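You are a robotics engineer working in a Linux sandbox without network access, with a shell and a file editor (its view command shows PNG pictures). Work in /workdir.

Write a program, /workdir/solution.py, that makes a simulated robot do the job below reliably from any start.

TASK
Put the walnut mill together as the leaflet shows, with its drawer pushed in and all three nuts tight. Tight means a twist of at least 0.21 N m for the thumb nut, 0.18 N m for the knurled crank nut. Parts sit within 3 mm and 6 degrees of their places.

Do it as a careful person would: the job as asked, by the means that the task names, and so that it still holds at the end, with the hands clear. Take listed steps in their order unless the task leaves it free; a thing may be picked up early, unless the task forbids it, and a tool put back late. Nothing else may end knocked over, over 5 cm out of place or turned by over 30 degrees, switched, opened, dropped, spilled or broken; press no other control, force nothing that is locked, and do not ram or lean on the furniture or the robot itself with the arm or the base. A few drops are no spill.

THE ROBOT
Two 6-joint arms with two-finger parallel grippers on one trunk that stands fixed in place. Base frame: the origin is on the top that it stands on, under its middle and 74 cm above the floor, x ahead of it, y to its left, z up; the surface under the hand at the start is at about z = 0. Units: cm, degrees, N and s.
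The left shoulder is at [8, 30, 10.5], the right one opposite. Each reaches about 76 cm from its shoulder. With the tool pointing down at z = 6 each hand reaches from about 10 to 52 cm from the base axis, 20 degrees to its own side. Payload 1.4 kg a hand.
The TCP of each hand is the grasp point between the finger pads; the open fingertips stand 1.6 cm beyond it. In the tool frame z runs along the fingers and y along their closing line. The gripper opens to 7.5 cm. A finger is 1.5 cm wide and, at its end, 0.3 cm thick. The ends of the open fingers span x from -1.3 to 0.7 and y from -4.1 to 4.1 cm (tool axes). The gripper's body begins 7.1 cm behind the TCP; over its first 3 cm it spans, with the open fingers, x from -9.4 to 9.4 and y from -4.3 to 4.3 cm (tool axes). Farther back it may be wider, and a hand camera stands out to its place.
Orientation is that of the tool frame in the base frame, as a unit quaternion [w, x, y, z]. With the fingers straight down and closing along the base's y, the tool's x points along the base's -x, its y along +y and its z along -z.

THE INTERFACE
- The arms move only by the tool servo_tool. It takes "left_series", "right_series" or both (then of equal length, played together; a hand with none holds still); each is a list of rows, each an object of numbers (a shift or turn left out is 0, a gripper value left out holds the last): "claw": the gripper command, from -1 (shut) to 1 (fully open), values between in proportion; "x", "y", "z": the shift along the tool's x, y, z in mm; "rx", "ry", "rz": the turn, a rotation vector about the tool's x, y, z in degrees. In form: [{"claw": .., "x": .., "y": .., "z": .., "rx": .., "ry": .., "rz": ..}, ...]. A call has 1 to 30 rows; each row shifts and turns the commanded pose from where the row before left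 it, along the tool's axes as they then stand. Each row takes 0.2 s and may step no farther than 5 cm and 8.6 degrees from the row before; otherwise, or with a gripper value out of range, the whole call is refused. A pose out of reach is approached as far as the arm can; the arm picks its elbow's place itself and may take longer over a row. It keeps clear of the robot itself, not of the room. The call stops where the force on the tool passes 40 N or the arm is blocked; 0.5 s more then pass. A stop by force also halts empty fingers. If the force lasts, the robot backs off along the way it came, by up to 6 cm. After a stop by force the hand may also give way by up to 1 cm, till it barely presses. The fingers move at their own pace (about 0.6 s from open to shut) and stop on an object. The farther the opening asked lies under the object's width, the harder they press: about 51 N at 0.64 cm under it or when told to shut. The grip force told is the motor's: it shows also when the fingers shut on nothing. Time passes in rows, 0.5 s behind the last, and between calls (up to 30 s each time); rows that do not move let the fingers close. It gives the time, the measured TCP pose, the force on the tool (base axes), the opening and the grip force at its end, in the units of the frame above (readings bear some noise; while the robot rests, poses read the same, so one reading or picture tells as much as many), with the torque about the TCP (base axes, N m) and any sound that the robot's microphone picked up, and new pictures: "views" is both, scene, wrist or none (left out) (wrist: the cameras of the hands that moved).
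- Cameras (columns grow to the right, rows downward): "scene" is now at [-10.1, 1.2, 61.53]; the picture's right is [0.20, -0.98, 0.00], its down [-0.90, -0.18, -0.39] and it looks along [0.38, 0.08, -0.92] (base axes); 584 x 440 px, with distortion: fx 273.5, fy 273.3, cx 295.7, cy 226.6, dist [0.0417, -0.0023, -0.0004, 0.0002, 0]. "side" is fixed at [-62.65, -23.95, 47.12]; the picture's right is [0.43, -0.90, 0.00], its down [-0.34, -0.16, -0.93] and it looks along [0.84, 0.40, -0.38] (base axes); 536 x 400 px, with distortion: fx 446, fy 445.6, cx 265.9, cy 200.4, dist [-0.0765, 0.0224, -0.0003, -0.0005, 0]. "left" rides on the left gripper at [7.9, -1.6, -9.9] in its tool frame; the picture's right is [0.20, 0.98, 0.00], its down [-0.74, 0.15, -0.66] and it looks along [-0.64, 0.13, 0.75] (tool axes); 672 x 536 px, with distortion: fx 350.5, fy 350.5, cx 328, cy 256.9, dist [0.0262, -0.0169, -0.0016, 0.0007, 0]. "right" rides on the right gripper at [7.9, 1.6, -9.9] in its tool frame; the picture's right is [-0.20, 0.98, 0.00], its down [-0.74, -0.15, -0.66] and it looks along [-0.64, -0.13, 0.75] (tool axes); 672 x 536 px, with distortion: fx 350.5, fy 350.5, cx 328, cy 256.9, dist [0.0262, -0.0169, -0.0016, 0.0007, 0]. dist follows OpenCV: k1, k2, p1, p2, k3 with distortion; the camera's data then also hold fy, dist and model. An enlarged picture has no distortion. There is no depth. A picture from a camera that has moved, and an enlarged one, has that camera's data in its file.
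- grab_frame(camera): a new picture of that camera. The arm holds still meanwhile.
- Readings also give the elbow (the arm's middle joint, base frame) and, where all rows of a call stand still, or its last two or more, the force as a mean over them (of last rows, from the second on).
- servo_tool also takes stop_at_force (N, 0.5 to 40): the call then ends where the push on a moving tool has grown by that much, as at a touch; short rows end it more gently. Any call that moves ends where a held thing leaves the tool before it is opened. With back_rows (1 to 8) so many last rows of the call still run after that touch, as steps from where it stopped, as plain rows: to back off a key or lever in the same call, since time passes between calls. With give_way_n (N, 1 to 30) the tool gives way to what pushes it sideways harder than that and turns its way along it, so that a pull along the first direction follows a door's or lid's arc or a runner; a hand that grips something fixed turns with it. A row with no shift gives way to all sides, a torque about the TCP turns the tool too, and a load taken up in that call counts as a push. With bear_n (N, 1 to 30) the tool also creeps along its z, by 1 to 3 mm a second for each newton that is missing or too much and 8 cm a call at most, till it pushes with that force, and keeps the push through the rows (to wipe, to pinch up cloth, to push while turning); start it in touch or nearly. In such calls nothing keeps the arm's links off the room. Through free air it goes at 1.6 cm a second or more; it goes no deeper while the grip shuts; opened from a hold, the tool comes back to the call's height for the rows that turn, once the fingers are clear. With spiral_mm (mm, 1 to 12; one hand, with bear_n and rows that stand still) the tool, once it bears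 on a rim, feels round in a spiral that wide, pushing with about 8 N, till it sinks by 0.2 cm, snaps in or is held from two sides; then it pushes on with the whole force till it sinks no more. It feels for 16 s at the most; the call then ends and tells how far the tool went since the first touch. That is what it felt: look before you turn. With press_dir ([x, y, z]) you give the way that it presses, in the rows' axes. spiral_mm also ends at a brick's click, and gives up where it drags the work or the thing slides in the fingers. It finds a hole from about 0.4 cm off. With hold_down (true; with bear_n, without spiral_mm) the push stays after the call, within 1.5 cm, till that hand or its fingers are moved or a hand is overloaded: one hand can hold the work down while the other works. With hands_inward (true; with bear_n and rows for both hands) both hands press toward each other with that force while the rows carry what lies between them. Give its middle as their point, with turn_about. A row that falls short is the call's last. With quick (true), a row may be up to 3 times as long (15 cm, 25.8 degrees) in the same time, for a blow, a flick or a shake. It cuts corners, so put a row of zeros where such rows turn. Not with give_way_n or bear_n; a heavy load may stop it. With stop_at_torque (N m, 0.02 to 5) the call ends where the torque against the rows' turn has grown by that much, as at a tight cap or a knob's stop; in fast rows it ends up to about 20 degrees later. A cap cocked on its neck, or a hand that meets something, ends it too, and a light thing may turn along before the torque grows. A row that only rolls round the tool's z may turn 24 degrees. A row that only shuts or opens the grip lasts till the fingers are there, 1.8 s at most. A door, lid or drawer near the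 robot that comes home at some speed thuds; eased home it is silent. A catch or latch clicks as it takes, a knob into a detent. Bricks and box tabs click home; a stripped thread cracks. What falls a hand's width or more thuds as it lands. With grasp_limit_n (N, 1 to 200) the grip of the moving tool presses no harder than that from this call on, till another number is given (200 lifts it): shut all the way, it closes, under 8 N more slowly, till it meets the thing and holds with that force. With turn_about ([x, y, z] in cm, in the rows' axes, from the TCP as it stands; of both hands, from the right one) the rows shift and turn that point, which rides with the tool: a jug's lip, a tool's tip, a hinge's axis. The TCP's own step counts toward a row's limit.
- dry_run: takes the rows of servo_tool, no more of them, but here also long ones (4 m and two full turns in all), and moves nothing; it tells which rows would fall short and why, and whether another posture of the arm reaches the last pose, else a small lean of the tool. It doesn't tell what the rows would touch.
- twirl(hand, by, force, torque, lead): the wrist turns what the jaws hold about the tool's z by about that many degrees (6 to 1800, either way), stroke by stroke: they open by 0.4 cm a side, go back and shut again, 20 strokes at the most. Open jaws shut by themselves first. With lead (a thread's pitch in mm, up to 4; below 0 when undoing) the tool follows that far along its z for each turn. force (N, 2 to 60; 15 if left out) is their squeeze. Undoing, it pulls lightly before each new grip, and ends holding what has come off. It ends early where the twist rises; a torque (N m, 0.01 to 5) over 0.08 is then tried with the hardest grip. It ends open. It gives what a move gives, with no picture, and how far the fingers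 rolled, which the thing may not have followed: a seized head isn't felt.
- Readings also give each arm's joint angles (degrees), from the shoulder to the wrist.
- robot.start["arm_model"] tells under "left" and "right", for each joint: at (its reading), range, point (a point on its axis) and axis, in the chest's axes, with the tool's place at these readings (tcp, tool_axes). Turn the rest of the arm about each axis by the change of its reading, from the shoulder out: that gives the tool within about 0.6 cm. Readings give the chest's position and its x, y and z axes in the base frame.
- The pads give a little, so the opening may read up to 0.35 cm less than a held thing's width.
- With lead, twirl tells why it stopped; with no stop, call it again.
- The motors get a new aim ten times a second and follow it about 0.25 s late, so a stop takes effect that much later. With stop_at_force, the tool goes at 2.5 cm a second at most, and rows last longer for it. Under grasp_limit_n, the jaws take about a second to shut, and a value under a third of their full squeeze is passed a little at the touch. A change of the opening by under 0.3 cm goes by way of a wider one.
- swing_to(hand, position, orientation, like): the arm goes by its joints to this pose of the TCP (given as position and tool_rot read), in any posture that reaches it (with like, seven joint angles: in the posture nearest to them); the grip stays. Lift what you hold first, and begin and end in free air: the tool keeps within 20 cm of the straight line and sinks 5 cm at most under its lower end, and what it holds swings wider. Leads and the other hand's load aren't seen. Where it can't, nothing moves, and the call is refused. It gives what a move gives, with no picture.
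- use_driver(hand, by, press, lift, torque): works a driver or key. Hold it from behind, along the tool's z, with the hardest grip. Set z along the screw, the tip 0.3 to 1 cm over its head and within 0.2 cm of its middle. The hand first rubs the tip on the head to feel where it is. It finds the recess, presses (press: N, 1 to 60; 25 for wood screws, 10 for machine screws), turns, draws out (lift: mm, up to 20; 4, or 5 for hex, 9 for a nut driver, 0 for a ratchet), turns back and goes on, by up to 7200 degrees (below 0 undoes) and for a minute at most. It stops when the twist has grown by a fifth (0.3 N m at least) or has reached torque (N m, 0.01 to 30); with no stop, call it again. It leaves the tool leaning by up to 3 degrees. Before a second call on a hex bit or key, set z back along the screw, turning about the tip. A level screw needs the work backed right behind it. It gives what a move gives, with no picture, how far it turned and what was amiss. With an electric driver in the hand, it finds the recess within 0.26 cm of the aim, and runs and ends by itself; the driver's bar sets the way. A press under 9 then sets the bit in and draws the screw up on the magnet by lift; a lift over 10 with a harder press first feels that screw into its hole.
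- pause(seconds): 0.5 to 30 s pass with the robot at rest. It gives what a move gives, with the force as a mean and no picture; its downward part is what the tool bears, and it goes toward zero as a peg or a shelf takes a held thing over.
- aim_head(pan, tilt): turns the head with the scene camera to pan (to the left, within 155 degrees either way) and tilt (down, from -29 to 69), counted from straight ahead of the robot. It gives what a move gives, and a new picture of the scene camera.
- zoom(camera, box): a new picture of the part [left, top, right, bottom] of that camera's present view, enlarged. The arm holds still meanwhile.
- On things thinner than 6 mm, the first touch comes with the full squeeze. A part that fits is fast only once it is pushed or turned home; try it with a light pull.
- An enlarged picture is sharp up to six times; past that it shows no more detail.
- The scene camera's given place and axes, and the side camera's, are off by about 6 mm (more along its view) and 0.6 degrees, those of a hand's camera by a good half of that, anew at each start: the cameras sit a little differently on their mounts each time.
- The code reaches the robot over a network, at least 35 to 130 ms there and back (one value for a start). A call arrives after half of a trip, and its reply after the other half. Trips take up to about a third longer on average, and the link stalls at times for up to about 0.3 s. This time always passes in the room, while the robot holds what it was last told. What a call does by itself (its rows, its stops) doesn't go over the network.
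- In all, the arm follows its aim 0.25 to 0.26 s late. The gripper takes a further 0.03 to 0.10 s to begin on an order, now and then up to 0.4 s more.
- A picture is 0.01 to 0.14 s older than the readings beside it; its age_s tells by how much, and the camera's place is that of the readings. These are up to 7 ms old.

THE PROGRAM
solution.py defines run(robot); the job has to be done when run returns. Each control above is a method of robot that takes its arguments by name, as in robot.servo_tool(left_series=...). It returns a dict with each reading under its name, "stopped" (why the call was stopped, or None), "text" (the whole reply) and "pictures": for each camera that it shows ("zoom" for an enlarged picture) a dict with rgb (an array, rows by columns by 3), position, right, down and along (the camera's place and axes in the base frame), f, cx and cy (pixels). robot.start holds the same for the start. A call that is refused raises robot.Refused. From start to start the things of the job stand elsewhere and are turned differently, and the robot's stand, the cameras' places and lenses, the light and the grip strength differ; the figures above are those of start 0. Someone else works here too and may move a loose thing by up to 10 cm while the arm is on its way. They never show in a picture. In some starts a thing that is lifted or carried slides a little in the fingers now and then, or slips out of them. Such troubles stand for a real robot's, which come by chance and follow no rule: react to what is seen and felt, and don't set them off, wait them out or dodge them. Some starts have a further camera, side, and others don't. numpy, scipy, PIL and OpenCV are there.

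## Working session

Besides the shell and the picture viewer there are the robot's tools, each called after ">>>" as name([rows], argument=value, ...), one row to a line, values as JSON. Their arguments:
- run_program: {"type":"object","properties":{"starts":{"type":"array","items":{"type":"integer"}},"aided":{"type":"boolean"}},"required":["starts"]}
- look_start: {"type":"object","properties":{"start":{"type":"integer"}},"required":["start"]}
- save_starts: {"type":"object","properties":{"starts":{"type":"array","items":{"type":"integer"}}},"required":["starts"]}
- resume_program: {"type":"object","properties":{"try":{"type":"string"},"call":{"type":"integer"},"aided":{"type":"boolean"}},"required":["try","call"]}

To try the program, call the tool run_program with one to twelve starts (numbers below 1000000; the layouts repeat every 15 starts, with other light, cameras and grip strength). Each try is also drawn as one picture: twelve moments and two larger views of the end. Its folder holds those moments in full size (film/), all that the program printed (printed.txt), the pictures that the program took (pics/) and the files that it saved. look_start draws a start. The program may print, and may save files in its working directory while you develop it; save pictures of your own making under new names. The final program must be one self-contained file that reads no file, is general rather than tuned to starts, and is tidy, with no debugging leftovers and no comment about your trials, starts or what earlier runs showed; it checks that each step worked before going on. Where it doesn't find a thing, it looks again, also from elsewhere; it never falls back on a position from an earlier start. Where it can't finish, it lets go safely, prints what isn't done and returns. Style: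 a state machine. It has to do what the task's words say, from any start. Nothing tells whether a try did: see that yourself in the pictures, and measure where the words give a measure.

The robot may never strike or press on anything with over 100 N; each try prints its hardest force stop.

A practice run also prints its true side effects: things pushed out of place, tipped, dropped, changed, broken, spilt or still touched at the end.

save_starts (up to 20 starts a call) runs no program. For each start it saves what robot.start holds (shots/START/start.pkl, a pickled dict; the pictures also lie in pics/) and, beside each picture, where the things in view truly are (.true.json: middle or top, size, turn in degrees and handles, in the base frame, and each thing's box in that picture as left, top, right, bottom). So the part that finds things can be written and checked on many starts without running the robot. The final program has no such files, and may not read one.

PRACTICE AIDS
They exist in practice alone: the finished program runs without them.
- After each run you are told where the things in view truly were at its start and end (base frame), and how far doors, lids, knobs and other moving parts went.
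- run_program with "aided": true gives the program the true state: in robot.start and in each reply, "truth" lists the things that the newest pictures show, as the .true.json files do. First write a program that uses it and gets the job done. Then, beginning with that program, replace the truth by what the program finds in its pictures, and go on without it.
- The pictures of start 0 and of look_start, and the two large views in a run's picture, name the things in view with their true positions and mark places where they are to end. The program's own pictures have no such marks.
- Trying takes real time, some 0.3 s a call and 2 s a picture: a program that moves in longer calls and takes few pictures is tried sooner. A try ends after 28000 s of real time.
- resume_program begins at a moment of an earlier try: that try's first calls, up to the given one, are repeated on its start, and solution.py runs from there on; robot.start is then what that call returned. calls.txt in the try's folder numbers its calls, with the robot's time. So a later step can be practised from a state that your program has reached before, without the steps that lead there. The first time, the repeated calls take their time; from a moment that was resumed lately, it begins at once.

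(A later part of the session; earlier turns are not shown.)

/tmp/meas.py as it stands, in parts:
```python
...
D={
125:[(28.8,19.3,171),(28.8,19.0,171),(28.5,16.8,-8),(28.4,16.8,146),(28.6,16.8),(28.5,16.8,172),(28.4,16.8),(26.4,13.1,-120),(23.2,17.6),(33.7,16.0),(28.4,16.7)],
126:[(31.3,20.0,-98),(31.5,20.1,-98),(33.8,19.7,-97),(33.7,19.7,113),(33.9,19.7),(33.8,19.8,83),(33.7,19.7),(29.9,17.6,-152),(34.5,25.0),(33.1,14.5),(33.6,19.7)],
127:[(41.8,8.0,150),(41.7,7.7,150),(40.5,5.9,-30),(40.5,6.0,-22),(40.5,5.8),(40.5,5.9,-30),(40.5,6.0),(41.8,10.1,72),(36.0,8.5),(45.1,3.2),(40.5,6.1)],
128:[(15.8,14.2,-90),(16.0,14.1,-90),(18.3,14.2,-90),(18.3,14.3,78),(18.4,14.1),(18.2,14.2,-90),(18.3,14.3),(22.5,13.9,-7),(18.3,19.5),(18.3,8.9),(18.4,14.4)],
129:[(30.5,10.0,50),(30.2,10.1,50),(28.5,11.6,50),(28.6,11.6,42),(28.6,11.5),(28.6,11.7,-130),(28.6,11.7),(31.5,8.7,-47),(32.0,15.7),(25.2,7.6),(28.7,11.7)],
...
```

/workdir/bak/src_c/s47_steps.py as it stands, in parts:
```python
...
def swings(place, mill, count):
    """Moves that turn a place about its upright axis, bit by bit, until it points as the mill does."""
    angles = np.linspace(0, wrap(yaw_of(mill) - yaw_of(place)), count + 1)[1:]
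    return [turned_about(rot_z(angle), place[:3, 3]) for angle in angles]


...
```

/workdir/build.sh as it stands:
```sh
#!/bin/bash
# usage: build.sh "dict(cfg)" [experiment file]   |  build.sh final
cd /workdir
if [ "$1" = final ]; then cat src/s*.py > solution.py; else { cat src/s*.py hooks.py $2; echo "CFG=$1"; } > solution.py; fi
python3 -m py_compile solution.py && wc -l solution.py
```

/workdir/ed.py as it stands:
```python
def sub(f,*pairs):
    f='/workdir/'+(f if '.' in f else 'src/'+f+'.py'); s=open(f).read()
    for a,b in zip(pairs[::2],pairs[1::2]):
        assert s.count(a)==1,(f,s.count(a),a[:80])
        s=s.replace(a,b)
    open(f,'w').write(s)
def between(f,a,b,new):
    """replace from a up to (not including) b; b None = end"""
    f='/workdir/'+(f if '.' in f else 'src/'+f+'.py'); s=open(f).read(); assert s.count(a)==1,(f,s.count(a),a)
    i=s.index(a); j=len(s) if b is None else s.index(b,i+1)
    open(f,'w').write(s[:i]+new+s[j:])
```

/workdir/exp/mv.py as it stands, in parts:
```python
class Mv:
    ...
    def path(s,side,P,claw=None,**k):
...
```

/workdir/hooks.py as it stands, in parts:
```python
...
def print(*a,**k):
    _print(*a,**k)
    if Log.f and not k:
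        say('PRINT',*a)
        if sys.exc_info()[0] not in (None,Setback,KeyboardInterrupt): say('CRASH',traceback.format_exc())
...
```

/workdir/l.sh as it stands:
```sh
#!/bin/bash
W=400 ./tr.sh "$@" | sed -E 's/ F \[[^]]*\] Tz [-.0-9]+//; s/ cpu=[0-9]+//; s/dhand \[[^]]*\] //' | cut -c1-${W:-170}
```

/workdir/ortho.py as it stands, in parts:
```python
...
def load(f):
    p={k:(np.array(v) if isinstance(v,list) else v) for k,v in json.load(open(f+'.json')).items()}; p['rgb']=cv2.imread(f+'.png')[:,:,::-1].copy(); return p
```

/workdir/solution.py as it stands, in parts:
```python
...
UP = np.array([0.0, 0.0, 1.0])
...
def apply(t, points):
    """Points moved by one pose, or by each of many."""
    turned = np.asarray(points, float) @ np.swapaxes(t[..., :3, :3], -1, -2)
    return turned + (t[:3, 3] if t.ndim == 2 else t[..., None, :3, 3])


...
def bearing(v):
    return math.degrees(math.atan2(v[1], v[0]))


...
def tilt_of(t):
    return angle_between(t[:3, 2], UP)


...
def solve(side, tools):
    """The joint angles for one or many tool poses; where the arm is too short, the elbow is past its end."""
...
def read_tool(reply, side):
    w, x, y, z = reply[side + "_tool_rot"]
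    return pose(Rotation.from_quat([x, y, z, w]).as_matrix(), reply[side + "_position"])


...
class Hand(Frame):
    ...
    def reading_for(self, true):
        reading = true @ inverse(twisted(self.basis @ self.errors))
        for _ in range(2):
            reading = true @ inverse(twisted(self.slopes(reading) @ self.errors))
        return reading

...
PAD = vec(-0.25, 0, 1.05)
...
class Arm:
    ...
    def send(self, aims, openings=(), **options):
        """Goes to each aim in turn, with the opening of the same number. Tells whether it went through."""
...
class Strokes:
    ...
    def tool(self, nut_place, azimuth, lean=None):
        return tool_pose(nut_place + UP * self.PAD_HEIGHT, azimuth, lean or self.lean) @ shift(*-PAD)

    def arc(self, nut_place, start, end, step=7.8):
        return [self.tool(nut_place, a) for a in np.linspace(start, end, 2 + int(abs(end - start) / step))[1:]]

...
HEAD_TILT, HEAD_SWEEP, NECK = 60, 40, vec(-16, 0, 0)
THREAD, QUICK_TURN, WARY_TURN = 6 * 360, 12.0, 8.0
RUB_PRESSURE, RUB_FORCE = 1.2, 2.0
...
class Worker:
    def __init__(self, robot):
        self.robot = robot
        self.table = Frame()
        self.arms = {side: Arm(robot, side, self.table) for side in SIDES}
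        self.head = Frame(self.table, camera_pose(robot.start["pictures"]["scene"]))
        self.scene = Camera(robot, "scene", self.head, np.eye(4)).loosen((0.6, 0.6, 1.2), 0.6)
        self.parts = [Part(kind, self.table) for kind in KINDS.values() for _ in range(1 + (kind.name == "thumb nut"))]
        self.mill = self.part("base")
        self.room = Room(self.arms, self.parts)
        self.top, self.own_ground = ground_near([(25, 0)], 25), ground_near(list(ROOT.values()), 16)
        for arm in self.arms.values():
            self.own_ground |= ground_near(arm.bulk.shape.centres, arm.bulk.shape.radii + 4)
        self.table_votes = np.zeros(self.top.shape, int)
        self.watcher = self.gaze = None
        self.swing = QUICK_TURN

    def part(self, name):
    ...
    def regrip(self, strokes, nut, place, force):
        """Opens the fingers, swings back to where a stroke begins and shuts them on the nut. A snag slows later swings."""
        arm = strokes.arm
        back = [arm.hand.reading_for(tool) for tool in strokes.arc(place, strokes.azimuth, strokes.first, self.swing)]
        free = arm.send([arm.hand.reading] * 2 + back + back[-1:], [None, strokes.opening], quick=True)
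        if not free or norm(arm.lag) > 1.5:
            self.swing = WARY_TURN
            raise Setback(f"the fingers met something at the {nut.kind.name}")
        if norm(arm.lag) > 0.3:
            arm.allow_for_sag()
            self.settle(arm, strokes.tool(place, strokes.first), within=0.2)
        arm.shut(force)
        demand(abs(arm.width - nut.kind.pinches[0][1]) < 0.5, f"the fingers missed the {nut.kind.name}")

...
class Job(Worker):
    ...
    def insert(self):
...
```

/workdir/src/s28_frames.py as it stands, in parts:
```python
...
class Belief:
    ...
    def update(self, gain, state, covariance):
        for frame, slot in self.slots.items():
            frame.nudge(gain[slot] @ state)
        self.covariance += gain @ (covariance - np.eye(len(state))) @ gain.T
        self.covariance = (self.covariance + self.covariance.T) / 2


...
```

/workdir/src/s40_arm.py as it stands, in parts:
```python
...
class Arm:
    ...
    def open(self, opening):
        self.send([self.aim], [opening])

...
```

View /workdir/runs/039_start134/film.png

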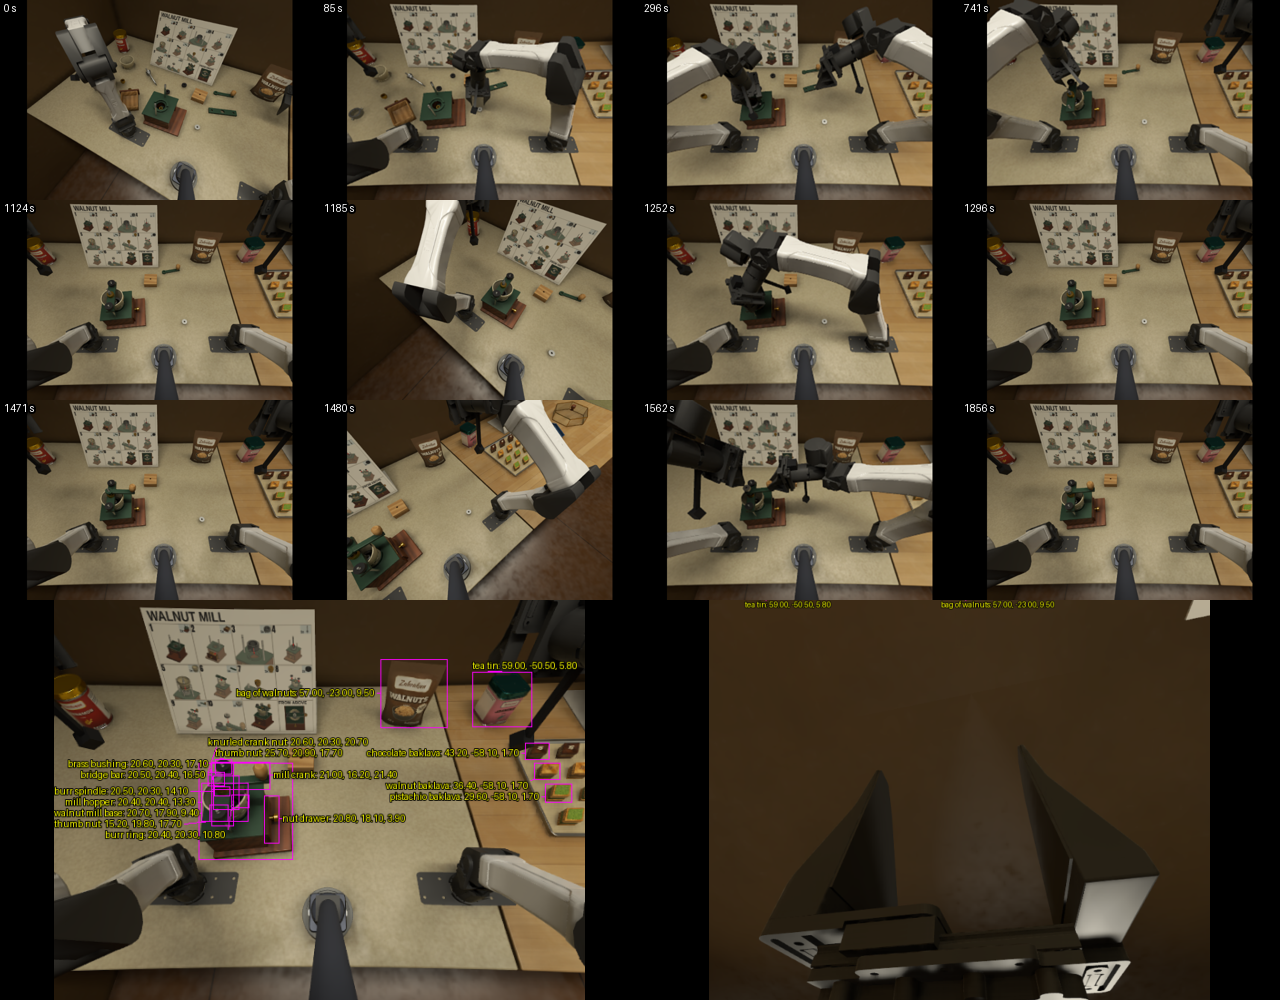

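```bash
cd /workdir; ls -d runs/*/log.pkl | wc -l; cat > /tmp/tr.py <<'EOF'
import glob,pickle,numpy as np,math
w=lambda a,p:(a+p/2)%p-p/2
first=True
for f in sorted(glob.glob('/workdir/runs/0[23]*/log.pkl')):
    try: L=pickle.load(open(f,'rb'))
    except Exception as e: continue
    T={}
    for k,name,kw,r in L:
        for t in (r.get('truth') or []) if isinstance(r,dict) else []: T[t['name']]=t
    if 'knurled crank nut' not in T: continue
    if first: print(T['mill crank'],T['burr spindle']); first=False
    n=T['knurled crank nut']
    key=[k for k in n if k in('middle','center','position','pos')][0]
    if abs(n[key][2]-20.7)>0.1: continue
    print(f[14:-8],{k[-8:]:(T[k][key],T[k]['yaw'],T[k].get('tilt')) for k in ('walnut mill base','burr spindle','mill crank','knurled crank nut')})
EOF
python3 /tmp/tr.py | cut -c1-420 | head -50
```

```text
42
{'name': 'mill crank', 'centre': [35.0, 15.1, 20.4], 'size': [10.8, 2.6, 4.4], 'yaw': -76.0, 'tilt': 16, 'foot_top_z': [16.8, 24.1]} {'name': 'burr spindle', 'centre': [33.8, 19.6, 14.1], 'size': [3.3, 3.3, 14.9], 'yaw': 105.0, 'tilt': 1, 'foot_top_z': [6.6, 21.5]}Traceback (most recent call last):
  File "/tmp/tr.py", line 13, in <module>
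    key=[k for k in n if k in('middle','center','position','pos')][0]
        ~~~~~~~~~~~~~~~~~~~~~~~~~~~~~~~~~~~~~~~~~~~~~~~~~~~~~~~~~~^^^
IndexError: list index out of range
```

```bash
cd /workdir && head -3 runs/039_start134/calls.txt | cut -c1-200; awk '{t=$0} /swing_to|stopp|short/ {print substr(t,1,220)}' runs/039_start134/calls.txt | head -40; ls runs/039_start134/pics | wc -l
```

```text
1 1.1 s servo_tool
2 1.1 s zoom
3 2.3 s servo_tool
944
```

```bash
cd /workdir && cat > /tmp/tr.py <<'EOF'
import glob,pickle,numpy as np,math
w=lambda a,p:(a+p/2)%p-p/2
for f in sorted(glob.glob('/workdir/runs/0[23]*/log.pkl')):
    try: L=pickle.load(open(f,'rb'))
    except Exception as e: continue
    T={}; rel=[]
    for k,name,kw,r in L:
        now={t['name']:t for t in ((r.get('truth') or []) if isinstance(r,dict) else [])}
        T.update(now)
        if 'mill crank' in now and 'burr spindle' in now and now['mill crank']['tilt']<3 and abs(now['mill crank']['centre'][2]-21.4)<.15:
            rel.append(w(now['mill crank']['yaw']-now['burr spindle']['yaw'],90))
    if 'knurled crank nut' not in T: continue
    n=T['knurled crank nut']
    if abs(n['centre'][2]-20.7)>0.1: continue
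    b=T['walnut mill base']; c=T['mill crank']; t=math.radians(b['yaw'])
    ax=np.array(b['centre'][:2])+2.5*np.array([-math.sin(t),math.cos(t)])
    a=math.radians(c['yaw']); R=np.array([[math.cos(a),math.sin(a)],[-math.sin(a),math.cos(a)]])
    o=lambda k:np.round(10*R@(np.array(T[k]['centre'][:2])-ax),1)
    print(f[14:-8],'ring',o('burr ring'),'bridge',o('bridge bar'),'bush',o('brass bushing'),'spin',o('burr spindle'),'nut',o('knurled crank nut'),'crank',o('mill crank'),'tilts',T['burr spindle']['tilt'],c['tilt'],'sq',w(c['yaw']-T['burr spindle']['yaw'],90),'range',min(rel,default=0),max(rel,default=0))
EOF
python3 /tmp/tr.py | cut -c1-260; python3 - <<'EOF'
import json,glob
f=glob.glob('/workdir/shots/0/pics/*scene*.true.json')[0]
d=json.load(open(f))
print(json.dumps(d)[:2500])
EOF
```

```text
{"time_s": 0.0, "things": [{"name": "walnut mill base", "centre": [28.7, 10.0, 9.4], "size": [15.0, 18.0, 18.8], "yaw": -131.0, "tilt": 0, "foot_top_z": [0.0, 18.8], "box": [247, 103, 340, 215]}, {"name": "nut drawer", "centre": [49.1, 19.0, 2.3], "size": [10.4, 13.3, 4.5], "yaw": -114.0, "tilt": 0, "foot_top_z": [0.0, 4.5], "box": [250, 84, 301, 133]}, {"name": "burr ring", "centre": [41.8, 46.5, 1.0], "size": [5.2, 6.6, 2.0], "yaw": 126.0, "tilt": 0, "foot_top_z": [0.0, 2.0], "box": [167, 107, 188, 127]}, {"name": "burr spindle", "centre": [-7.0, -9.9, 1.2], "size": [3.3, 3.3, 14.9], "yaw": 51.0, "tilt": 96, "foot_top_z": [-1.8, 4.2], "box": [330, 310, 375, 362]}, {"name": "mill hopper", "centre": [45.5, 36.1, 2.7], "size": [8.6, 8.6, 5.4], "yaw": -45.0, "tilt": 0, "foot_top_z": [0.0, 5.4], "box": [195, 89, 228, 124]}, {"name": "bridge bar", "centre": [15.1, -19.8, 0.5], "size": [13.6, 3.0, 1.0], "yaw": -7.0, "tilt": 0, "foot_top_z": [0.0, 1.0], "box": [392, 218, 416, 275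]}, {"name": "brass bushing", "centre": [41.6, 0.4, 1.1], "size": [2.6, 2.6, 2.1], "yaw": -69.0, "tilt": 0, "foot_top_z": [0.0, 2.1], "box": [330, 136, 340, 148]}, {"name": "mill crank", "centre": [5.5, -5.6, 2.2], "size": [10.8, 2.6, 4.4], "yaw": -136.0, "tilt": 0, "foot_top_z": [0.0, 4.4], "box": [321, 253, 358, 296]}, {"name": "thumb nut", "centre": [16.4, 20.4, 0.7], "size": [3.0, 3.0, 1.4], "yaw": 61.0, "tilt": 0, "foot_top_z": [0.0, 1.4], "box": [234, 204, 247, 216]}, {"name": "thumb nut", "centre": [33.5, -5.9, 0.7], "size": [3.0, 3.0, 1.4], "yaw": -134.0, "tilt": 0, "foot_top_z": [0.0, 1.4], "box": [348, 165, 360, 177]}, {"name": "knurled crank nut", "centre": [30.6, 34.2, 0.7], "size": [2.6, 2.6, 1.4], "yaw": 67.0, "tilt": 0, "foot_top_z": [0.0, 1.4], "box": [200, 150, 211, 160]}, {"name": "bag of walnuts", "centre": [17.0, -42.4, 9.5], "size": [13.5, 5.2, 19.0], "yaw": -147.0, "tilt": 0, "foot_top_z": [0.0, 19.0], "box": [488, 191, 602, 285]}, {"name": "spindle block", "centre": [26.5, -9.5, 1.5], "size": [7.0, 7.0, 3.0], "yaw": -135.0, "tilt": 0, "foot_top_z": [0.0, 3.0], "box": [346, 176, 388, 215]}, {"name": "leaflet", "centre": [59.3, -2.9, 13.3], "size": [42.0, 19.3, 26.5], "yaw": -138.0, "tilt": 0, "foot_top_z": [0.0, 26.5], "box": [292, -4, 472, 164]}, {"name": "cinnamon tin", "centre": [82.7, 23.3, 6.4], "size": [8.6, 8.6, 12.8], "yaw": -124.0, "tilt": 0, "foot_top_z": [0.0, 12.8], "box": [270, -1, 298, 47]}]}
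```

```bash
cd /workdir && grep -n "met something\|STATE recover" runs/038_start104/trace.txt | head; for d in runs/03[5-8]*; do grep -l "met something at" $d/printed.txt; done; cat v.py; cat tr.sh
```

```text
523:649 PRINT screw: the fingers met something at the thumb nut
524:649 STATE recover thumb nut t=1993 cpu=209 mem=467 
540:675 STATE recover thumb nut t=2034 cpu=214 mem=468 
575:725 PRINT screw: the fingers met something at the thumb nut
576:725 STATE recover thumb nut t=2118 cpu=222 mem=468 
runs/038_start104/printed.txt
import cv2,numpy as np,sys,glob
L='/workdir/runs/%03d_start%s/look/'%(int(sys.argv[1]),sys.argv[2])
ims=[cv2.imread(L+'%04d.jpg'%int(f)) for f in sys.argv[3:]]; w=max(i.shape[1] for i in ims)
cv2.imwrite('/tmp/m.jpg',np.vstack([np.pad(i,((0,0),(0,w-i.shape[1]),(0,0))) for i in ims]))
#!/bin/bash
# tr.sh run start pattern [from] [to]
awk -v a=${4:-0} -v b=${5:-99999} '($1+0>=a && $1+0<=b)' /workdir/runs/$(printf %03d $((10#$1)))_start$2/trace.txt | grep -E "${3:-.}" | sed -E 's/ +/ /g; s/\[ /[/g; s/ \]/]/g; s/([ [-])0\./\1./g' | cut -c1-${W:-200}
```

```bash
cd /workdir && cat >> /tmp/meas.py <<'EOF'
print('in the crank frame, mm, from the mill axis (mean of base, ring and the two thumb nuts)')
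A=[]
for s,v in D.items():
    x,y,t=v[0]; t=math.radians(t)
    ax=np.mean([np.array([x,y])+2.5*np.array([-math.sin(t),math.cos(t)]),v[2][:2],v[8],v[9]],0)
    a=math.radians(v[7][2]); R=np.array([[math.cos(a),math.sin(a)],[-math.sin(a),math.cos(a)]])
    o=[10*R@(np.array(v[k][:2])-ax) for k in (5,6,3,10,7)]; o[-1]=o[-1]-(41,0); A.append(o)
    print(s,*[f'{n} {p.round(1)}' for n,p in zip(('bridge','bush','spin','nut','hub'),o)])
print(np.mean(A,0).round(2),np.std(A,0).round(2))
EOF
python3 /tmp/meas.py | tail -22; W=260 ./l.sh 38 104 . 630 651; W=260 ./l.sh 38 104 . 712 726
```

```text
133 mm [1.  1.  1.  2.  0.1 1.5 2.2 2.3 0.9 0.2] turn ring -1.0 bridge 0.0 crank on square 3.0
134 mm [1.4 0.9 1.1 0.4 0.6 1.8 1.7 1.8 0.5 0.4] turn ring -1.0 bridge 0.0 crank on square 5.0
in the crank frame, mm, from the mill axis (mean of base, ring and the two thumb nuts)
125 bridge [-0.2  0.5] bush [ 0.3 -0.4] spin [ 0.3 -0.4] nut [1.2 0.1] hub [1.4 0.8]
126 bridge [-0.5 -0.7] bush [ 0.9 -0.3] spin [ 0.9 -0.3] nut [ 1.8 -0.8] hub [3.3 0.4]
127 bridge [0.3 0.5] bush [1.2 0.8] spin [1.2 0.8] nut [2.2 1.1] hub [3.2 1.1]
128 bridge [-1.  -0.1] bush [-0.1  1. ] spin [-0.1  1. ] nut [0.7 2.1] hub [1.1 2.1]
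129 bridge [-0.3  0.7] bush [-0.3  0.7] spin [0.4 0. ] nut [0.3 1.4] hub [0.4 1.5]
130 bridge [-0.5  0.5] bush [0.3 0.1] spin [0.3 0.1] nut [1.7 0.5] hub [1.9 1.2]
131 bridge [ 0.3 -0.6] bush [ 1.6 -1.1] spin [ 1.6 -1.1] nut [ 1.6 -1.1] hub [ 2.2 -1.2]
132 bridge [-0.   0.1] bush [1.2 0.8] spin [ 1.  -0.1] nut [1.2 0.8] hub [1.7 1.8]
133 bridge [-0.5  0.1] bush [0.6 1. ] spin [ 0.5 -0. ] nut [1.6 0.9] hub [1.7 0.3]
134 bridge [-0.5  0.7] bush [0.6 1.6] spin [0.5 0.6] nut [0.6 1.6] hub [0.8 1.3]
[[-0.29  0.16]
 [ 0.64  0.41]
 [ 0.67  0.05]
 [ 1.3   0.66]
 [ 1.77  0.93]] [[0.38 0.49]
 [0.58 0.79]
 [0.48 0.59]
 [0.55 0.98]
 [0.91 0.9 ]]
630 regrip<run_down r 10 pad [15.12 19.38 18.62] lag [-.27 -.26 -.02] w 4.52 
631 move<settle r 1 pad [15.33 19.61 18.55] lag [-.01 .02 -.09] w 4.52 
632 shut<regrip r 2 pad [15.43 19.63 18.54] lag [.09 .02 -.01] w 2.89 
633 run_down<screw r 7 pad [15.29 19.6 18.52] lag [-.1 -.05 .07] w 2.89 
634 regrip<run_down r 10 pad [15.38 19.6 18.67] lag [-.01 -.05 .05] w 4.56 
635 shut<regrip r 2 pad [15.38 19.68 18.66] lag [-.01 .03 .04] w 2.89 
636 run_down<screw r 7 pad [15.34 19.62 18.63] lag [-.05 -.03 .21] w 2.89 
637 regrip<run_down r 10 pad [15.29 19.62 18.64] lag [-.1 -.03 .05] w 4.6 
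638 shut<regrip r 2 pad [15.39 19.68 18.74] lag [-. .04 .15] w 2.89 
639 run_down<screw r 7 pad [15.41 19.59 18.73] lag [.02 -.05 .32] w 2.89 
640 regrip<run_down r 10 pad [15.38 19.61 18.56] lag [-.01 -.04 -.] w 4.56 
641 shut<regrip r 2 pad [15.36 19.6 18.6] lag [-.03 -.05 .04] w 2.81 
642 run_down<screw r 7 pad [15.27 19.55 18.56] lag [-.12 -.1 .19] w 2.81 
643 regrip<run_down r 10 pad [15.29 19.73 18.65] lag [-.09 .08 .12] w 4.52 
644 shut<regrip r 2 pad [15.34 19.72 18.52] lag [-.05 .07 -.01] w 2.89 
645 run_down<screw r 7 pad [15.37 19.62 18.44] lag [-.02 -.01 .09] w 2.89 
646 regrip<run_down r 10 pad [15.31 19.57 18.57] lag [-.08 -.08 .06] w 4.56 
647 shut<regrip r 2 pad [15.44 19.66 18.39] lag [.05 .02 -.12] w 2.89 
648 run_down<screw r 7 pad [15.33 19.6 18.37] lag [-.06 -.04 .05] w 2.89 
649 regrip<run_down r 10 pad [14.92 17.57 18.3] lag [-.47 -2.11 -.19] w 4.6 
649 PRINT screw: the fingers met something at the thumb nut
649 STATE recover thumb nut t=1993 mem=467 
650 relax<let_go r 4 pad [14.53 17.17 18.47] lag [-.39 -.41 .18] w 6.08 
651 move<let_go r 7 pad [16.21 15.52 23.89] lag [.29 .34 -.07] w 6.08 
651 STATE survey thumb nut t=1999 mem=467 
712 shut<regrip r 2 pad [15.45 19.78 18.41] lag [-.02 .07 -.07] w 2.89 
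713 run_down<screw r 6 pad [15.51 19.8 18.26] lag [.05 .1 -.05] w 2.89 
714 regrip<run_down r 9 pad [15.32 19.24 18.64] lag [-.15 -.47 .18] w 4.56 
715 move<settle r 3 pad [15.61 20.05 18.36] lag [.17 .44 -.13] w 4.56 
716 move<settle r 1 pad [15.58 19.97 18.23] lag [.08 .2 -.2] w 4.56 
717 move<settle r 1 pad [15.51 19.73 18.29] lag [.02 -.03 -.12] w 4.56 
718 shut<regrip r 2 pad [15.3 19.67 18.43] lag [-.21 -.06 .14] w 2.85 
719 run_down<screw r 6 pad [15.34 19.72 18.34] lag [-.12 .01 .06] w 2.85 
720 regrip<run_down r 9 pad [15.26 19.55 18.81] lag [-.2 -.16 .37] w 4.56 
721 move<settle r 1 pad [15.25 19.77 18.4] lag [-.17 .08 -.1] w 4.56 
722 move<settle r 1 pad [15.58 19.72 18.56] lag [.15 . .13] w 4.56 
723 shut<regrip r 2 pad [15.46 19.7 18.41] lag [-.13 -.02 -.14] w 2.89 
724 run_down<screw r 6 pad [15.66 19.69 18.28] lag [.19 -.02 .02] w 2.89 
725 regrip<run_down r 9 pad [15.24 17.88 18.02] lag [-.23 -1.87 -.4] w 4.56 
725 PRINT screw: the fingers met something at the thumb nut
725 STATE recover thumb nut t=2118 mem=468 
726 relax<let_go r 4 pad [15.19 17.69 18.07] lag [-.06 -.19 .05] w 6.04 
```

```bash
cd /workdir && python3 - <<'EOF'
import itertools
L=[l.split() for l in open('runs/039_start134/calls.txt')]
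o=[]
for k,g in itertools.groupby([l for l in L if 900<float(l[1])<1420],key=lambda l:l[3]):
    g=list(g); o.append(f"{g[0][0]}@{float(g[0][1]):.0f}:{k[:5]}x{len(g)}")
print(' '.join(o))
EOF
ls runs/039_start134/pics | sed -n '1,6p;600,606p'; ls runs/038_start104/look | tr '\n' ' ' | cut -c1-3000 | tr ' ' '\n' | awk '$1+0>590 && $1+0<760' | tr '\n' ' '; ls runs/038_start104/look | awk '$1+0>590 && $1+0<760' | tr '\n' ' '; W=300 ./tr.sh 38 104 . 596 612
```

```text
575@900:zoomx2 577@902:servox9 586@911:zoomx2 588@918:servox1 589@918:zoomx2 591@918:grab_x1 592@921:servox1 593@921:zoomx2 595@922:grab_x1 596@924:servox7 603@936:zoomx2 605@938:servox1 606@938:zoomx2 608@940:servox9 617@950:zoomx2 619@950:grab_x1 620@953:servox1 621@953:zoomx2 623@954:grab_x1 624@957:servox2 626@958:zoomx2 628@960:servox2 630@962:zoomx2 632@965:servox72 704@1124:grab_x1 705@1124:zoomx9 714@1130:aim_hx1 715@1130:grab_x1 716@1132:aim_hx1 717@1132:grab_x1 718@1134:aim_hx1 719@1134:grab_x1 720@1140:servox1 721@1140:zoomx2 723@1141:grab_x1 724@1147:servox1 725@1147:zoomx2 727@1147:grab_x1 728@1151:servox1 729@1151:zoomx2 731@1153:servox7 738@1159:zoomx2 740@1162:servox8 748@1179:grab_x1 749@1179:zoomx9 758@1185:aim_hx1 759@1185:grab_x1 760@1187:aim_hx1 761@1187:grab_x1 762@1189:aim_hx1 763@1189:grab_x1 764@1194:servox1 765@1194:zoomx2 767@1195:grab_x1 768@1200:servox1 769@1200:zoomx2 771@1201:grab_x1 772@1204:servox1 773@1204:zoomx2 775@1206:servox4 779@1210:zoomx2 781@1212:servox43 824@1286:grab_x1 825@1286:zoomx9 834@1292:aim_hx1 835@1292:grab_x1 836@1294:aim_hx1 837@1294:grab_x1 838@1296:aim_hx1 839@1296:grab_x1 840@1303:servox1 841@1303:zoomx2 843@1303:grab_x1 844@1308:servox1 845@1308:zoomx2 847@1308:grab_x1 848@1311:servox1 849@1312:zoomx2 851@1313:servox3 854@1316:zoomx2 856@1318:servox15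 871@1335:zoomx2 873@1335:grab_x1 874@1342:servox2 876@1346:zoomx2 878@1346:grab_x1 879@1349:servox1 880@1349:zoomx2 882@1351:servox2 884@1353:zoomx2 886@1355:servox24 910@1382:zoomx2 912@1382:grab_x1 913@1390:servox2 915@1394:zoomx2 917@1394:grab_x1 918@1397:servox1 919@1397:zoomx2 921@1399:servox6 927@1405:zoomx2 929@1410:servox1 930@1410:zoomx2 932@1410:grab_x1 933@1414:servox1 934@1414:zoomx2 936@1415:grab_x1 937@1418:servox1
000_left.json
000_left.png
000_right.json
000_right.png
000_scene.json
000_scene.png
484_zoom.png
485_zoom.json
485_zoom.png
486_zoom.json
486_zoom.png
495_zoom.json
495_zoom.png
0662_seek.jpg 0662_seek.pkl 0668_chart.png 0672.jpg 0672.pkl 0686_seek.jpg 0686_seek.pkl 0692_chart.png 0696.jpg 0696.pkl 0700.jpg 0700.pkl 0703.jpg 0703.pkl 0710.jpg 0710.pkl 0739_seek.jpg 0739_seek.pkl 0745_chart.png 0749.jpg 0749.pkl 0754.jpg 0754.pkl 0757.jpg 0757.pkl 0662_seek.jpg 0662_seek.pkl 0668_chart.png 0672.jpg 0672.pkl 0686_seek.jpg 0686_seek.pkl 0692_chart.png 0696.jpg 0696.pkl 0700.jpg 0700.pkl 0703.jpg 0703.pkl 0710.jpg 0710.pkl 0739_seek.jpg 0739_seek.pkl 0745_chart.png 0749.jpg 0749.pkl 0754.jpg 0754.pkl 0757.jpg 0757.pkl 596 run_down<screw r 7 pad [15.54 19.55 19.05] lag [.15 -.08 .24] w 2.81 F [.1 -7.5 -.4] Tz .11 
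597 regrip<run_down r 10 pad [15.14 19.68 19.01] lag [-.25 .03 .06] w 4.52 F [-5.3 -11.2 -6.7] Tz -.08 
598 shut<regrip r 2 pad [15.35 19.65 18.91] lag [-.04 . -.04] w 2.89 F [-4. -6.6 -.3] Tz -.07 
599 run_down<screw r 7 pad [15.31 19.55 18.89] lag [-.08 -.08 .11] w 2.89 F [1.6 -6.5 -.8] Tz .12 
600 regrip<run_down r 10 pad [15.34 19.64 19.05] lag [-.05 -. .12] w 4.6 F [-5.7 -10.5 -6.2] Tz -.03 
601 shut<regrip r 2 pad [15.36 19.69 19.01] lag [-.03 .05 .07] w 2.89 F [.5 1.7 .7] Tz -.04 
602 run_down<screw r 7 pad [15.5 19.57 18.92] lag [.11 -.06 .17] w 2.89 F [1.3 -11.4 -.8] Tz .14 
603 regrip<run_down r 10 pad [15.25 19.66 18.91] lag [-.14 .02 .01] w 4.6 F [-2.4 -2.1 -1.6] Tz .01 
604 shut<regrip r 2 pad [15.38 19.69 18.91] lag [-.01 .05 .] w 2.85 F [.1 -.9 -.7] Tz -.06 
605 run_down<screw r 7 pad [15.33 19.62 18.87] lag [-.05 -.01 .15] w 2.85 F [2.3 -11.4 -.7] Tz .12 
606 regrip<run_down r 10 pad [15.22 19.59 18.93] lag [-.17 -.05 .05] w 4.52 F [-2. -2.4 -1.5] Tz -.03 
607 shut<regrip r 2 pad [15.39 19.65 18.99] lag [. .01 .11] w 2.85 F [3.4 7.3 6.] Tz -.05 
608 run_down<screw r 7 pad [15.37 19.61 18.89] lag [-.01 -.02 .19] w 2.85 F [.7 -9.9 -.1] Tz .11 
609 regrip<run_down r 10 pad [15.17 19.51 18.79] lag [-.22 -.14 -.05] w 4.52 F [-2. -1.5 -.4] Tz -.02 
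610 shut<regrip r 2 pad [15.38 19.68 18.81] lag [-.01 .05 -.04] w 2.89 F [.3 2.4 2.3] Tz -.04 
611 run_down<screw r 7 pad [15.34 19.6 18.75] lag [-.04 -.03 .09] w 2.89 F [1.1 -9.1 .2] Tz .13 
612 regrip<run_down r 10 pad [15.15 19.56 18.73] lag [-.24 -.08 -.08] w 4.6 F [-2.4 -3.1 -1.4] Tz -.01 
```

```bash
cd /workdir && cat > /tmp/s.py <<'EOF'
import pickle,sys,numpy as np
sys.path.insert(0,'/workdir')
from solution import *
np.set_printoptions(precision=2,suppress=True,linewidth=200)
L=pickle.load(open('runs/038_start104/log.pkl','rb'))
for k,name,kw,r in L:
    if name=='servo_tool' and (640<=k<=651 or 711<=k<=727):
        side='left' if 'left_series' in kw else 'right'
        t=read_tool(r,side)
        print(k,side,'pad',apply(t,PAD),'az %.0f'%(bearing(t[:3,1])-90),'lean %.0f'%(180-tilt_of(t)),'roll %.1f'%np.degrees(np.arcsin(t[2,1])),'q',solve(side,t).round(0),'F',r[side+'_ft_force'],r['stopped'])
EOF
python3 /tmp/s.py; W=400 ./tr.sh 38 104 'mill|base|STATE|PLAN' 560 760 | cut -c1-260 | head -40; python3 - <<'EOF'
import cv2,numpy as np
ims=[cv2.resize(cv2.imread('/workdir/runs/039_start134/pics/%03d_zoom.png'%n),(480,370)) for n in (630,631,738,739,779,780,854,855)]
cv2.imwrite('/tmp/m.jpg',np.vstack([np.hstack(ims[0::2]),np.hstack(ims[1::2])]))
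EOF
```

```text
640 right pad [16.37 19.58 18.43] az -241 lean 47 roll -1.4 q [ 70.  28.  63.  54. -33. -39.] F [-3.2, -6.5, -3.3] None
641 right pad [16.35 19.57 18.47] az -241 lean 47 roll -1.3 q [ 70.  28.  63.  54. -33. -39.] F [-0.1, -0.4, 0.5] None
642 right pad [16.68 19.1  18.62] az 37 lean 47 roll -3.7 q [87. 31. 56. 60. 36. 38.] F [0.7, -11.2, 0.1] None
643 right pad [16.29 19.7  18.52] az -241 lean 47 roll -1.6 q [ 70.  28.  63.  53. -33. -39.] F [-4.6, -9.4, -5.2] None
644 right pad [16.34 19.69 18.39] az -241 lean 47 roll -1.5 q [ 70.  28.  63.  53. -33. -39.] F [0.3, 0.6, -0.4] None
645 right pad [16.79 19.18 18.49] az 37 lean 47 roll -3.7 q [87. 31. 57. 59. 36. 38.] F [1.4, -8.0, -0.2] None
646 right pad [16.31 19.54 18.44] az -241 lean 47 roll -1.2 q [ 70.  28.  63.  54. -33. -39.] F [-1.4, -3.5, -2.2] None
647 right pad [16.43 19.64 18.26] az -241 lean 47 roll -1.4 q [ 70.  28.  63.  53. -33. -39.] F [-5.6, -9.2, -1.3] None
648 right pad [16.75 19.16 18.42] az 37 lean 47 roll -3.9 q [87. 31. 57. 59. 36. 38.] F [2.5, -11.6, -0.7] None
649 right pad [15.92 17.51 18.16] az -242 lean 44 roll 2.2 q [ 69.  26.  64.  58. -33. -38.] F [-1.8, -8.0, 0.0] None
650 right pad [15.52 17.1  18.34] az -242 lean 44 roll 3.5 q [ 70.  26.  63.  59. -33. -38.] F [0.6, -0.1, 2.8] None
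651 right pad [17.17 15.41 23.66] az -243 lean 44 roll 1.9 q [ 67.  29.  47.  74. -33. -40.] F [-2.0, -3.1, -2.6] None
711 right pad [16.6  19.81 18.44] az -255 lean 47 roll -1.5 q [ 72.  22.  73.  43. -22. -24.] F [1.8, 7.6, 3.4] None
712 right pad [16.53 19.74 18.19] az -255 lean 47 roll -1.3 q [ 72.  22.  73.  42. -23. -25.] F [1.9, 9.2, 3.1] None
713 right pad [16.86 19.24 18.35] az 38 lean 47 roll -3.4 q [87. 31. 59. 58. 35. 37.] F [2.4, -11.7, -0.8] None
714 right pad [16.41 19.2  18.41] az -255 lean 46 roll -0.7 q [ 72.  22.  73.  44. -23. -24.] F [3.0, 5.3, 5.2] None
715 right pad [16.7  20.02 18.13] az -255 lean 47 roll -1.7 q [ 72.  22.  73.  42. -22. -24.] F [-0.3, -2.1, -0.3] None
716 right pad [16.67 19.94 18.01] az -255 lean 47 roll -1.6 q [ 72.  22.  73.  42. -22. -24.] F [2.1, 3.2, 2.4] None
717 right pad [16.6  19.7  18.06] az -255 lean 47 roll -1.8 q [ 72.  22.  73.  42. -22. -25.] F [0.2, -0.5, -0.4] None
718 right pad [16.39 19.64 18.2 ] az -255 lean 47 roll -1.2 q [ 72.  22.  73.  43. -22. -24.] F [-0.3, -2.3, -0.1] None
719 right pad [16.69 19.15 18.44] az 37 lean 47 roll -3.5 q [87. 31. 57. 59. 36. 38.] F [4.2, -5.5, -1.2] None
720 right pad [16.36 19.51 18.57] az -255 lean 47 roll -1.9 q [ 73.  21.  74.  42. -22. -24.] F [-0.6, -1.6, -0.6] None
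721 right pad [16.34 19.73 18.17] az -255 lean 47 roll -1.4 q [ 73.  22.  73.  43. -22. -24.] F [-3.9, -10.0, -5.4] None
722 right pad [16.67 19.69 18.32] az -255 lean 47 roll -1.5 q [ 72.  22.  73.  43. -22. -24.] F [-0.5, -2.6, -2.0] None
723 right pad [16.54 19.67 18.18] az -255 lean 47 roll -1.3 q [ 72.  22.  73.  43. -22. -25.] F [1.7, 3.7, 2.2] None
724 right pad [17.   19.12 18.37] az 37 lean 47 roll -3.5 q [87. 31. 58. 58. 35. 37.] F [0.8, -12.2, 0.2] None
725 right pad [16.33 17.81 17.77] az -256 lean 44 roll 0.4 q [ 72.  21.  74.  46. -22. -24.] F [-2.6, -6.2, 2.3] None
726 right pad [16.28 17.62 17.82] az -256 lean 44 roll 0.8 q [ 72.  21.  74.  47. -22. -24.] F [1.1, 1.7, 2.9] None
727 right pad [17.14 15.55 22.61] az -257 lean 43 roll 0.4 q [ 70.  20.  64.  59. -22. -25.] F [3.2, 9.9, 6.0] None
561 LOOK True 1 thumb n=0.76 base=0.76 .0/0.8 dhand [-.05 .03 .01] dlocal [.01 . . .02 -.05 .02] 
575 LOOK True 1 thumb n=0.78 base=0.77 .7/0.8/0.8 dhand [.03 -.04 .] dlocal [.03 -.07 -.01 -1.21 .18 -.05] 
575 STATE choose thumb nut t=1806 cpu=204 mem=467 
575 STATE screw thumb nut t=1806 cpu=204 mem=467 
579 LOOK True 1 thumb n=0.81 base=0.79 .8/0.8/0.8 dhand [-.12 -. -.01] dlocal [-. -. . -.05 -.14 .01] 
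583 LOOK True 1 thumb n=0.81 base=0.75 .0/0.8 dhand [-.03 . .04] dlocal [.01 . . .17 -.02 .] 
587 LOOK True 1 thumb n=0.71 base=0.73 .6/0.7 dhand [-.23 .13 -.02] dlocal [-.01 -.02 -.01 .03 .03 .] 
649 STATE recover thumb nut t=1993 cpu=209 mem=467 
651 STATE survey thumb nut t=1999 cpu=209 mem=467 
662 STATE search thumb nut t=2013 cpu=211 mem=468 
668 STATE check thumb nut t=2022 cpu=212 mem=468 
672 LOOK True 1 base=0.68 .7/0.6/0.8 dhand [.15 .02 .14] dlocal [.02 .01 . . . -.34] 
672 STATE choose thumb nut t=2029 cpu=213 mem=468 
672 STATE screw thumb nut t=2029 cpu=214 mem=468 
675 STATE recover thumb nut t=2034 cpu=214 mem=468 
675 STATE survey thumb nut t=2034 cpu=214 mem=468 
686 STATE search thumb nut t=2048 cpu=217 mem=468 
692 STATE check thumb nut t=2056 cpu=217 mem=468 
696 LOOK True 1 base=0.71 .7/0.7/0.7 dhand [.07 .06 .12] dlocal [. .01 -. . -. -.33] 
696 STATE choose thumb nut t=2065 cpu=219 mem=468 
696 STATE screw thumb nut t=2065 cpu=219 mem=468 
700 LOOK True 1 thumb n=0.73 base=0.66 .0/0.7/0.7 dhand [.17 .07 -.15] dlocal [.03 .05 -.06 .31 -.44 .] 
710 LOOK True 1 thumb n=0.86 base=0.74 .0/0.9 dhand [.04 . -.01] dlocal [-.19 -.16 .07 -.38 .23 .22] 
725 STATE recover thumb nut t=2118 cpu=222 mem=468 
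728 STATE survey thumb nut t=2124 cpu=222 mem=468 
739 STATE search thumb nut t=2143 cpu=226 mem=468 
745 STATE check thumb nut t=2152 cpu=226 mem=468 
749 LOOK True 1 base=0.70 .7/0.7/0.8 dhand [.06 -.02 .03] dlocal [. .01 -. . -. -.32] 
749 STATE choose thumb nut t=2161 cpu=229 mem=468 
749 STATE screw thumb nut t=2161 cpu=229 mem=468 
754 LOOK True 1 thumb n=0.90 base=0.74 .9/0.8/0.9 dhand [.01 -.2 .03] dlocal [-. .04 -.02 .66 .28 .01] 
757 LOOK True 1 thumb n=0.90 base=0.70 .9/0.9 dhand [-.06 .01 -.03] dlocal [-.01 .01 .01 .2 -.06 -.] [ WARN:0@0.012] global loadsave.cpp:275 findDecoder imread_('/workdir/runs/039_start134/pics/630_zoom.png'): can't open/read file: check file path/integrity
Traceback (most recent call last):
  File "<stdin>", line 2, in <module>
cv2.error: OpenCV(4.12.0) /io/opencv/modules/imgproc/src/resize.cpp:4208: error: (-215:Assertion failed) !ssize.empty() in function 'resize'
```

View /tmp/m.jpg

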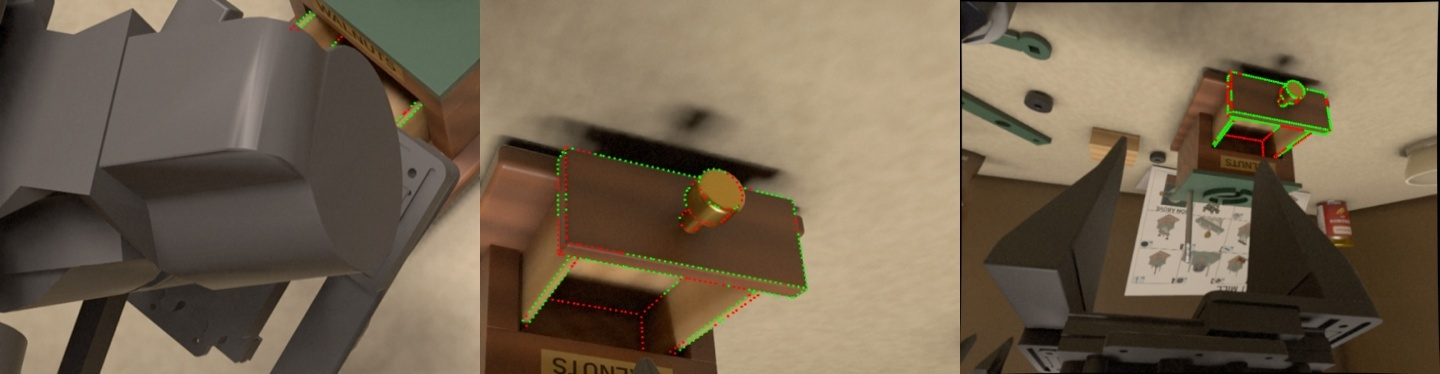

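```bash
cd /workdir && cat > /tmp/e.py <<'EOF'
from ed import *
sub('s70_skills',
"THREAD, QUICK_TURN, WARY_TURN = 6 * 360, 12.0, 8.0","THREAD, QUICK_TURN, WARY_HOP = 6 * 360, 12.0, 0.7",
"        self.swing = QUICK_TURN\n","        self.hop = 0.0\n",
"shuts them on the nut. A snag slows later swings.","shuts them on the nut. After a snag they swing higher.",
'''        back = [arm.hand.reading_for(tool) for tool in strokes.arc(place, strokes.azimuth, strokes.first, self.swing)]
        free = arm.send([arm.hand.reading] * 2 + back + back[-1:], [None, strokes.opening], quick=True)
''','''        swing = strokes.arc(place + self.hop * UP, strokes.azimuth, strokes.first, QUICK_TURN)
        back = [arm.hand.reading_for(tool) for tool in (*swing, strokes.tool(place, strokes.first))]
        free = arm.send([arm.hand.reading] * 2 + back, [None, strokes.opening], quick=True)
''',
"self.swing = WARY_TURN","self.hop = WARY_HOP")
EOF
PYTHONPATH=. python3 /tmp/e.py && ./build.sh final && python3 /tmp/chk.py && diff bak/final_p.py solution.py; cp -r src bak/src_q; cp solution.py bak/final_q.py
```

```text
2861 solution.py
unused [('run', 2859)]
local outline 304 {'eye'}
long []
['        try:', '    def open(self, opening):', '    try:', '        try:', '        try:']
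1984c1984
< THREAD, QUICK_TURN, WARY_TURN = 6 * 360, 12.0, 8.0
---
> THREAD, QUICK_TURN, WARY_HOP = 6 * 360, 12.0, 0.7
2012c2012
<         self.swing = QUICK_TURN
---
>         self.hop = 0.0
2282c2282
<         """Opens the fingers, swings back to where a stroke begins and shuts them on the nut. A snag slows later swings."""
---
>         """Opens the fingers, swings back to where a stroke begins and shuts them on the nut. After a snag they swing higher."""
2284,2285c2284,2286
<         back = [arm.hand.reading_for(tool) for tool in strokes.arc(place, strokes.azimuth, strokes.first, self.swing)]
<         free = arm.send([arm.hand.reading] * 2 + back + back[-1:], [None, strokes.opening], quick=True)
---
>         swing = strokes.arc(place + self.hop * UP, strokes.azimuth, strokes.first, QUICK_TURN)
>         back = [arm.hand.reading_for(tool) for tool in (*swing, strokes.tool(place, strokes.first))]
>         free = arm.send([arm.hand.reading] * 2 + back, [None, strokes.opening], quick=True)
2287c2288
<             self.swing = WARY_TURN
---
>             self.hop = WARY_HOP
```

```bash
cd /workdir && cmp solution.py bak/final_q.py && echo same; ls runs | tail -3
```

```text
same
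039_start132
039_start133
039_start134
```

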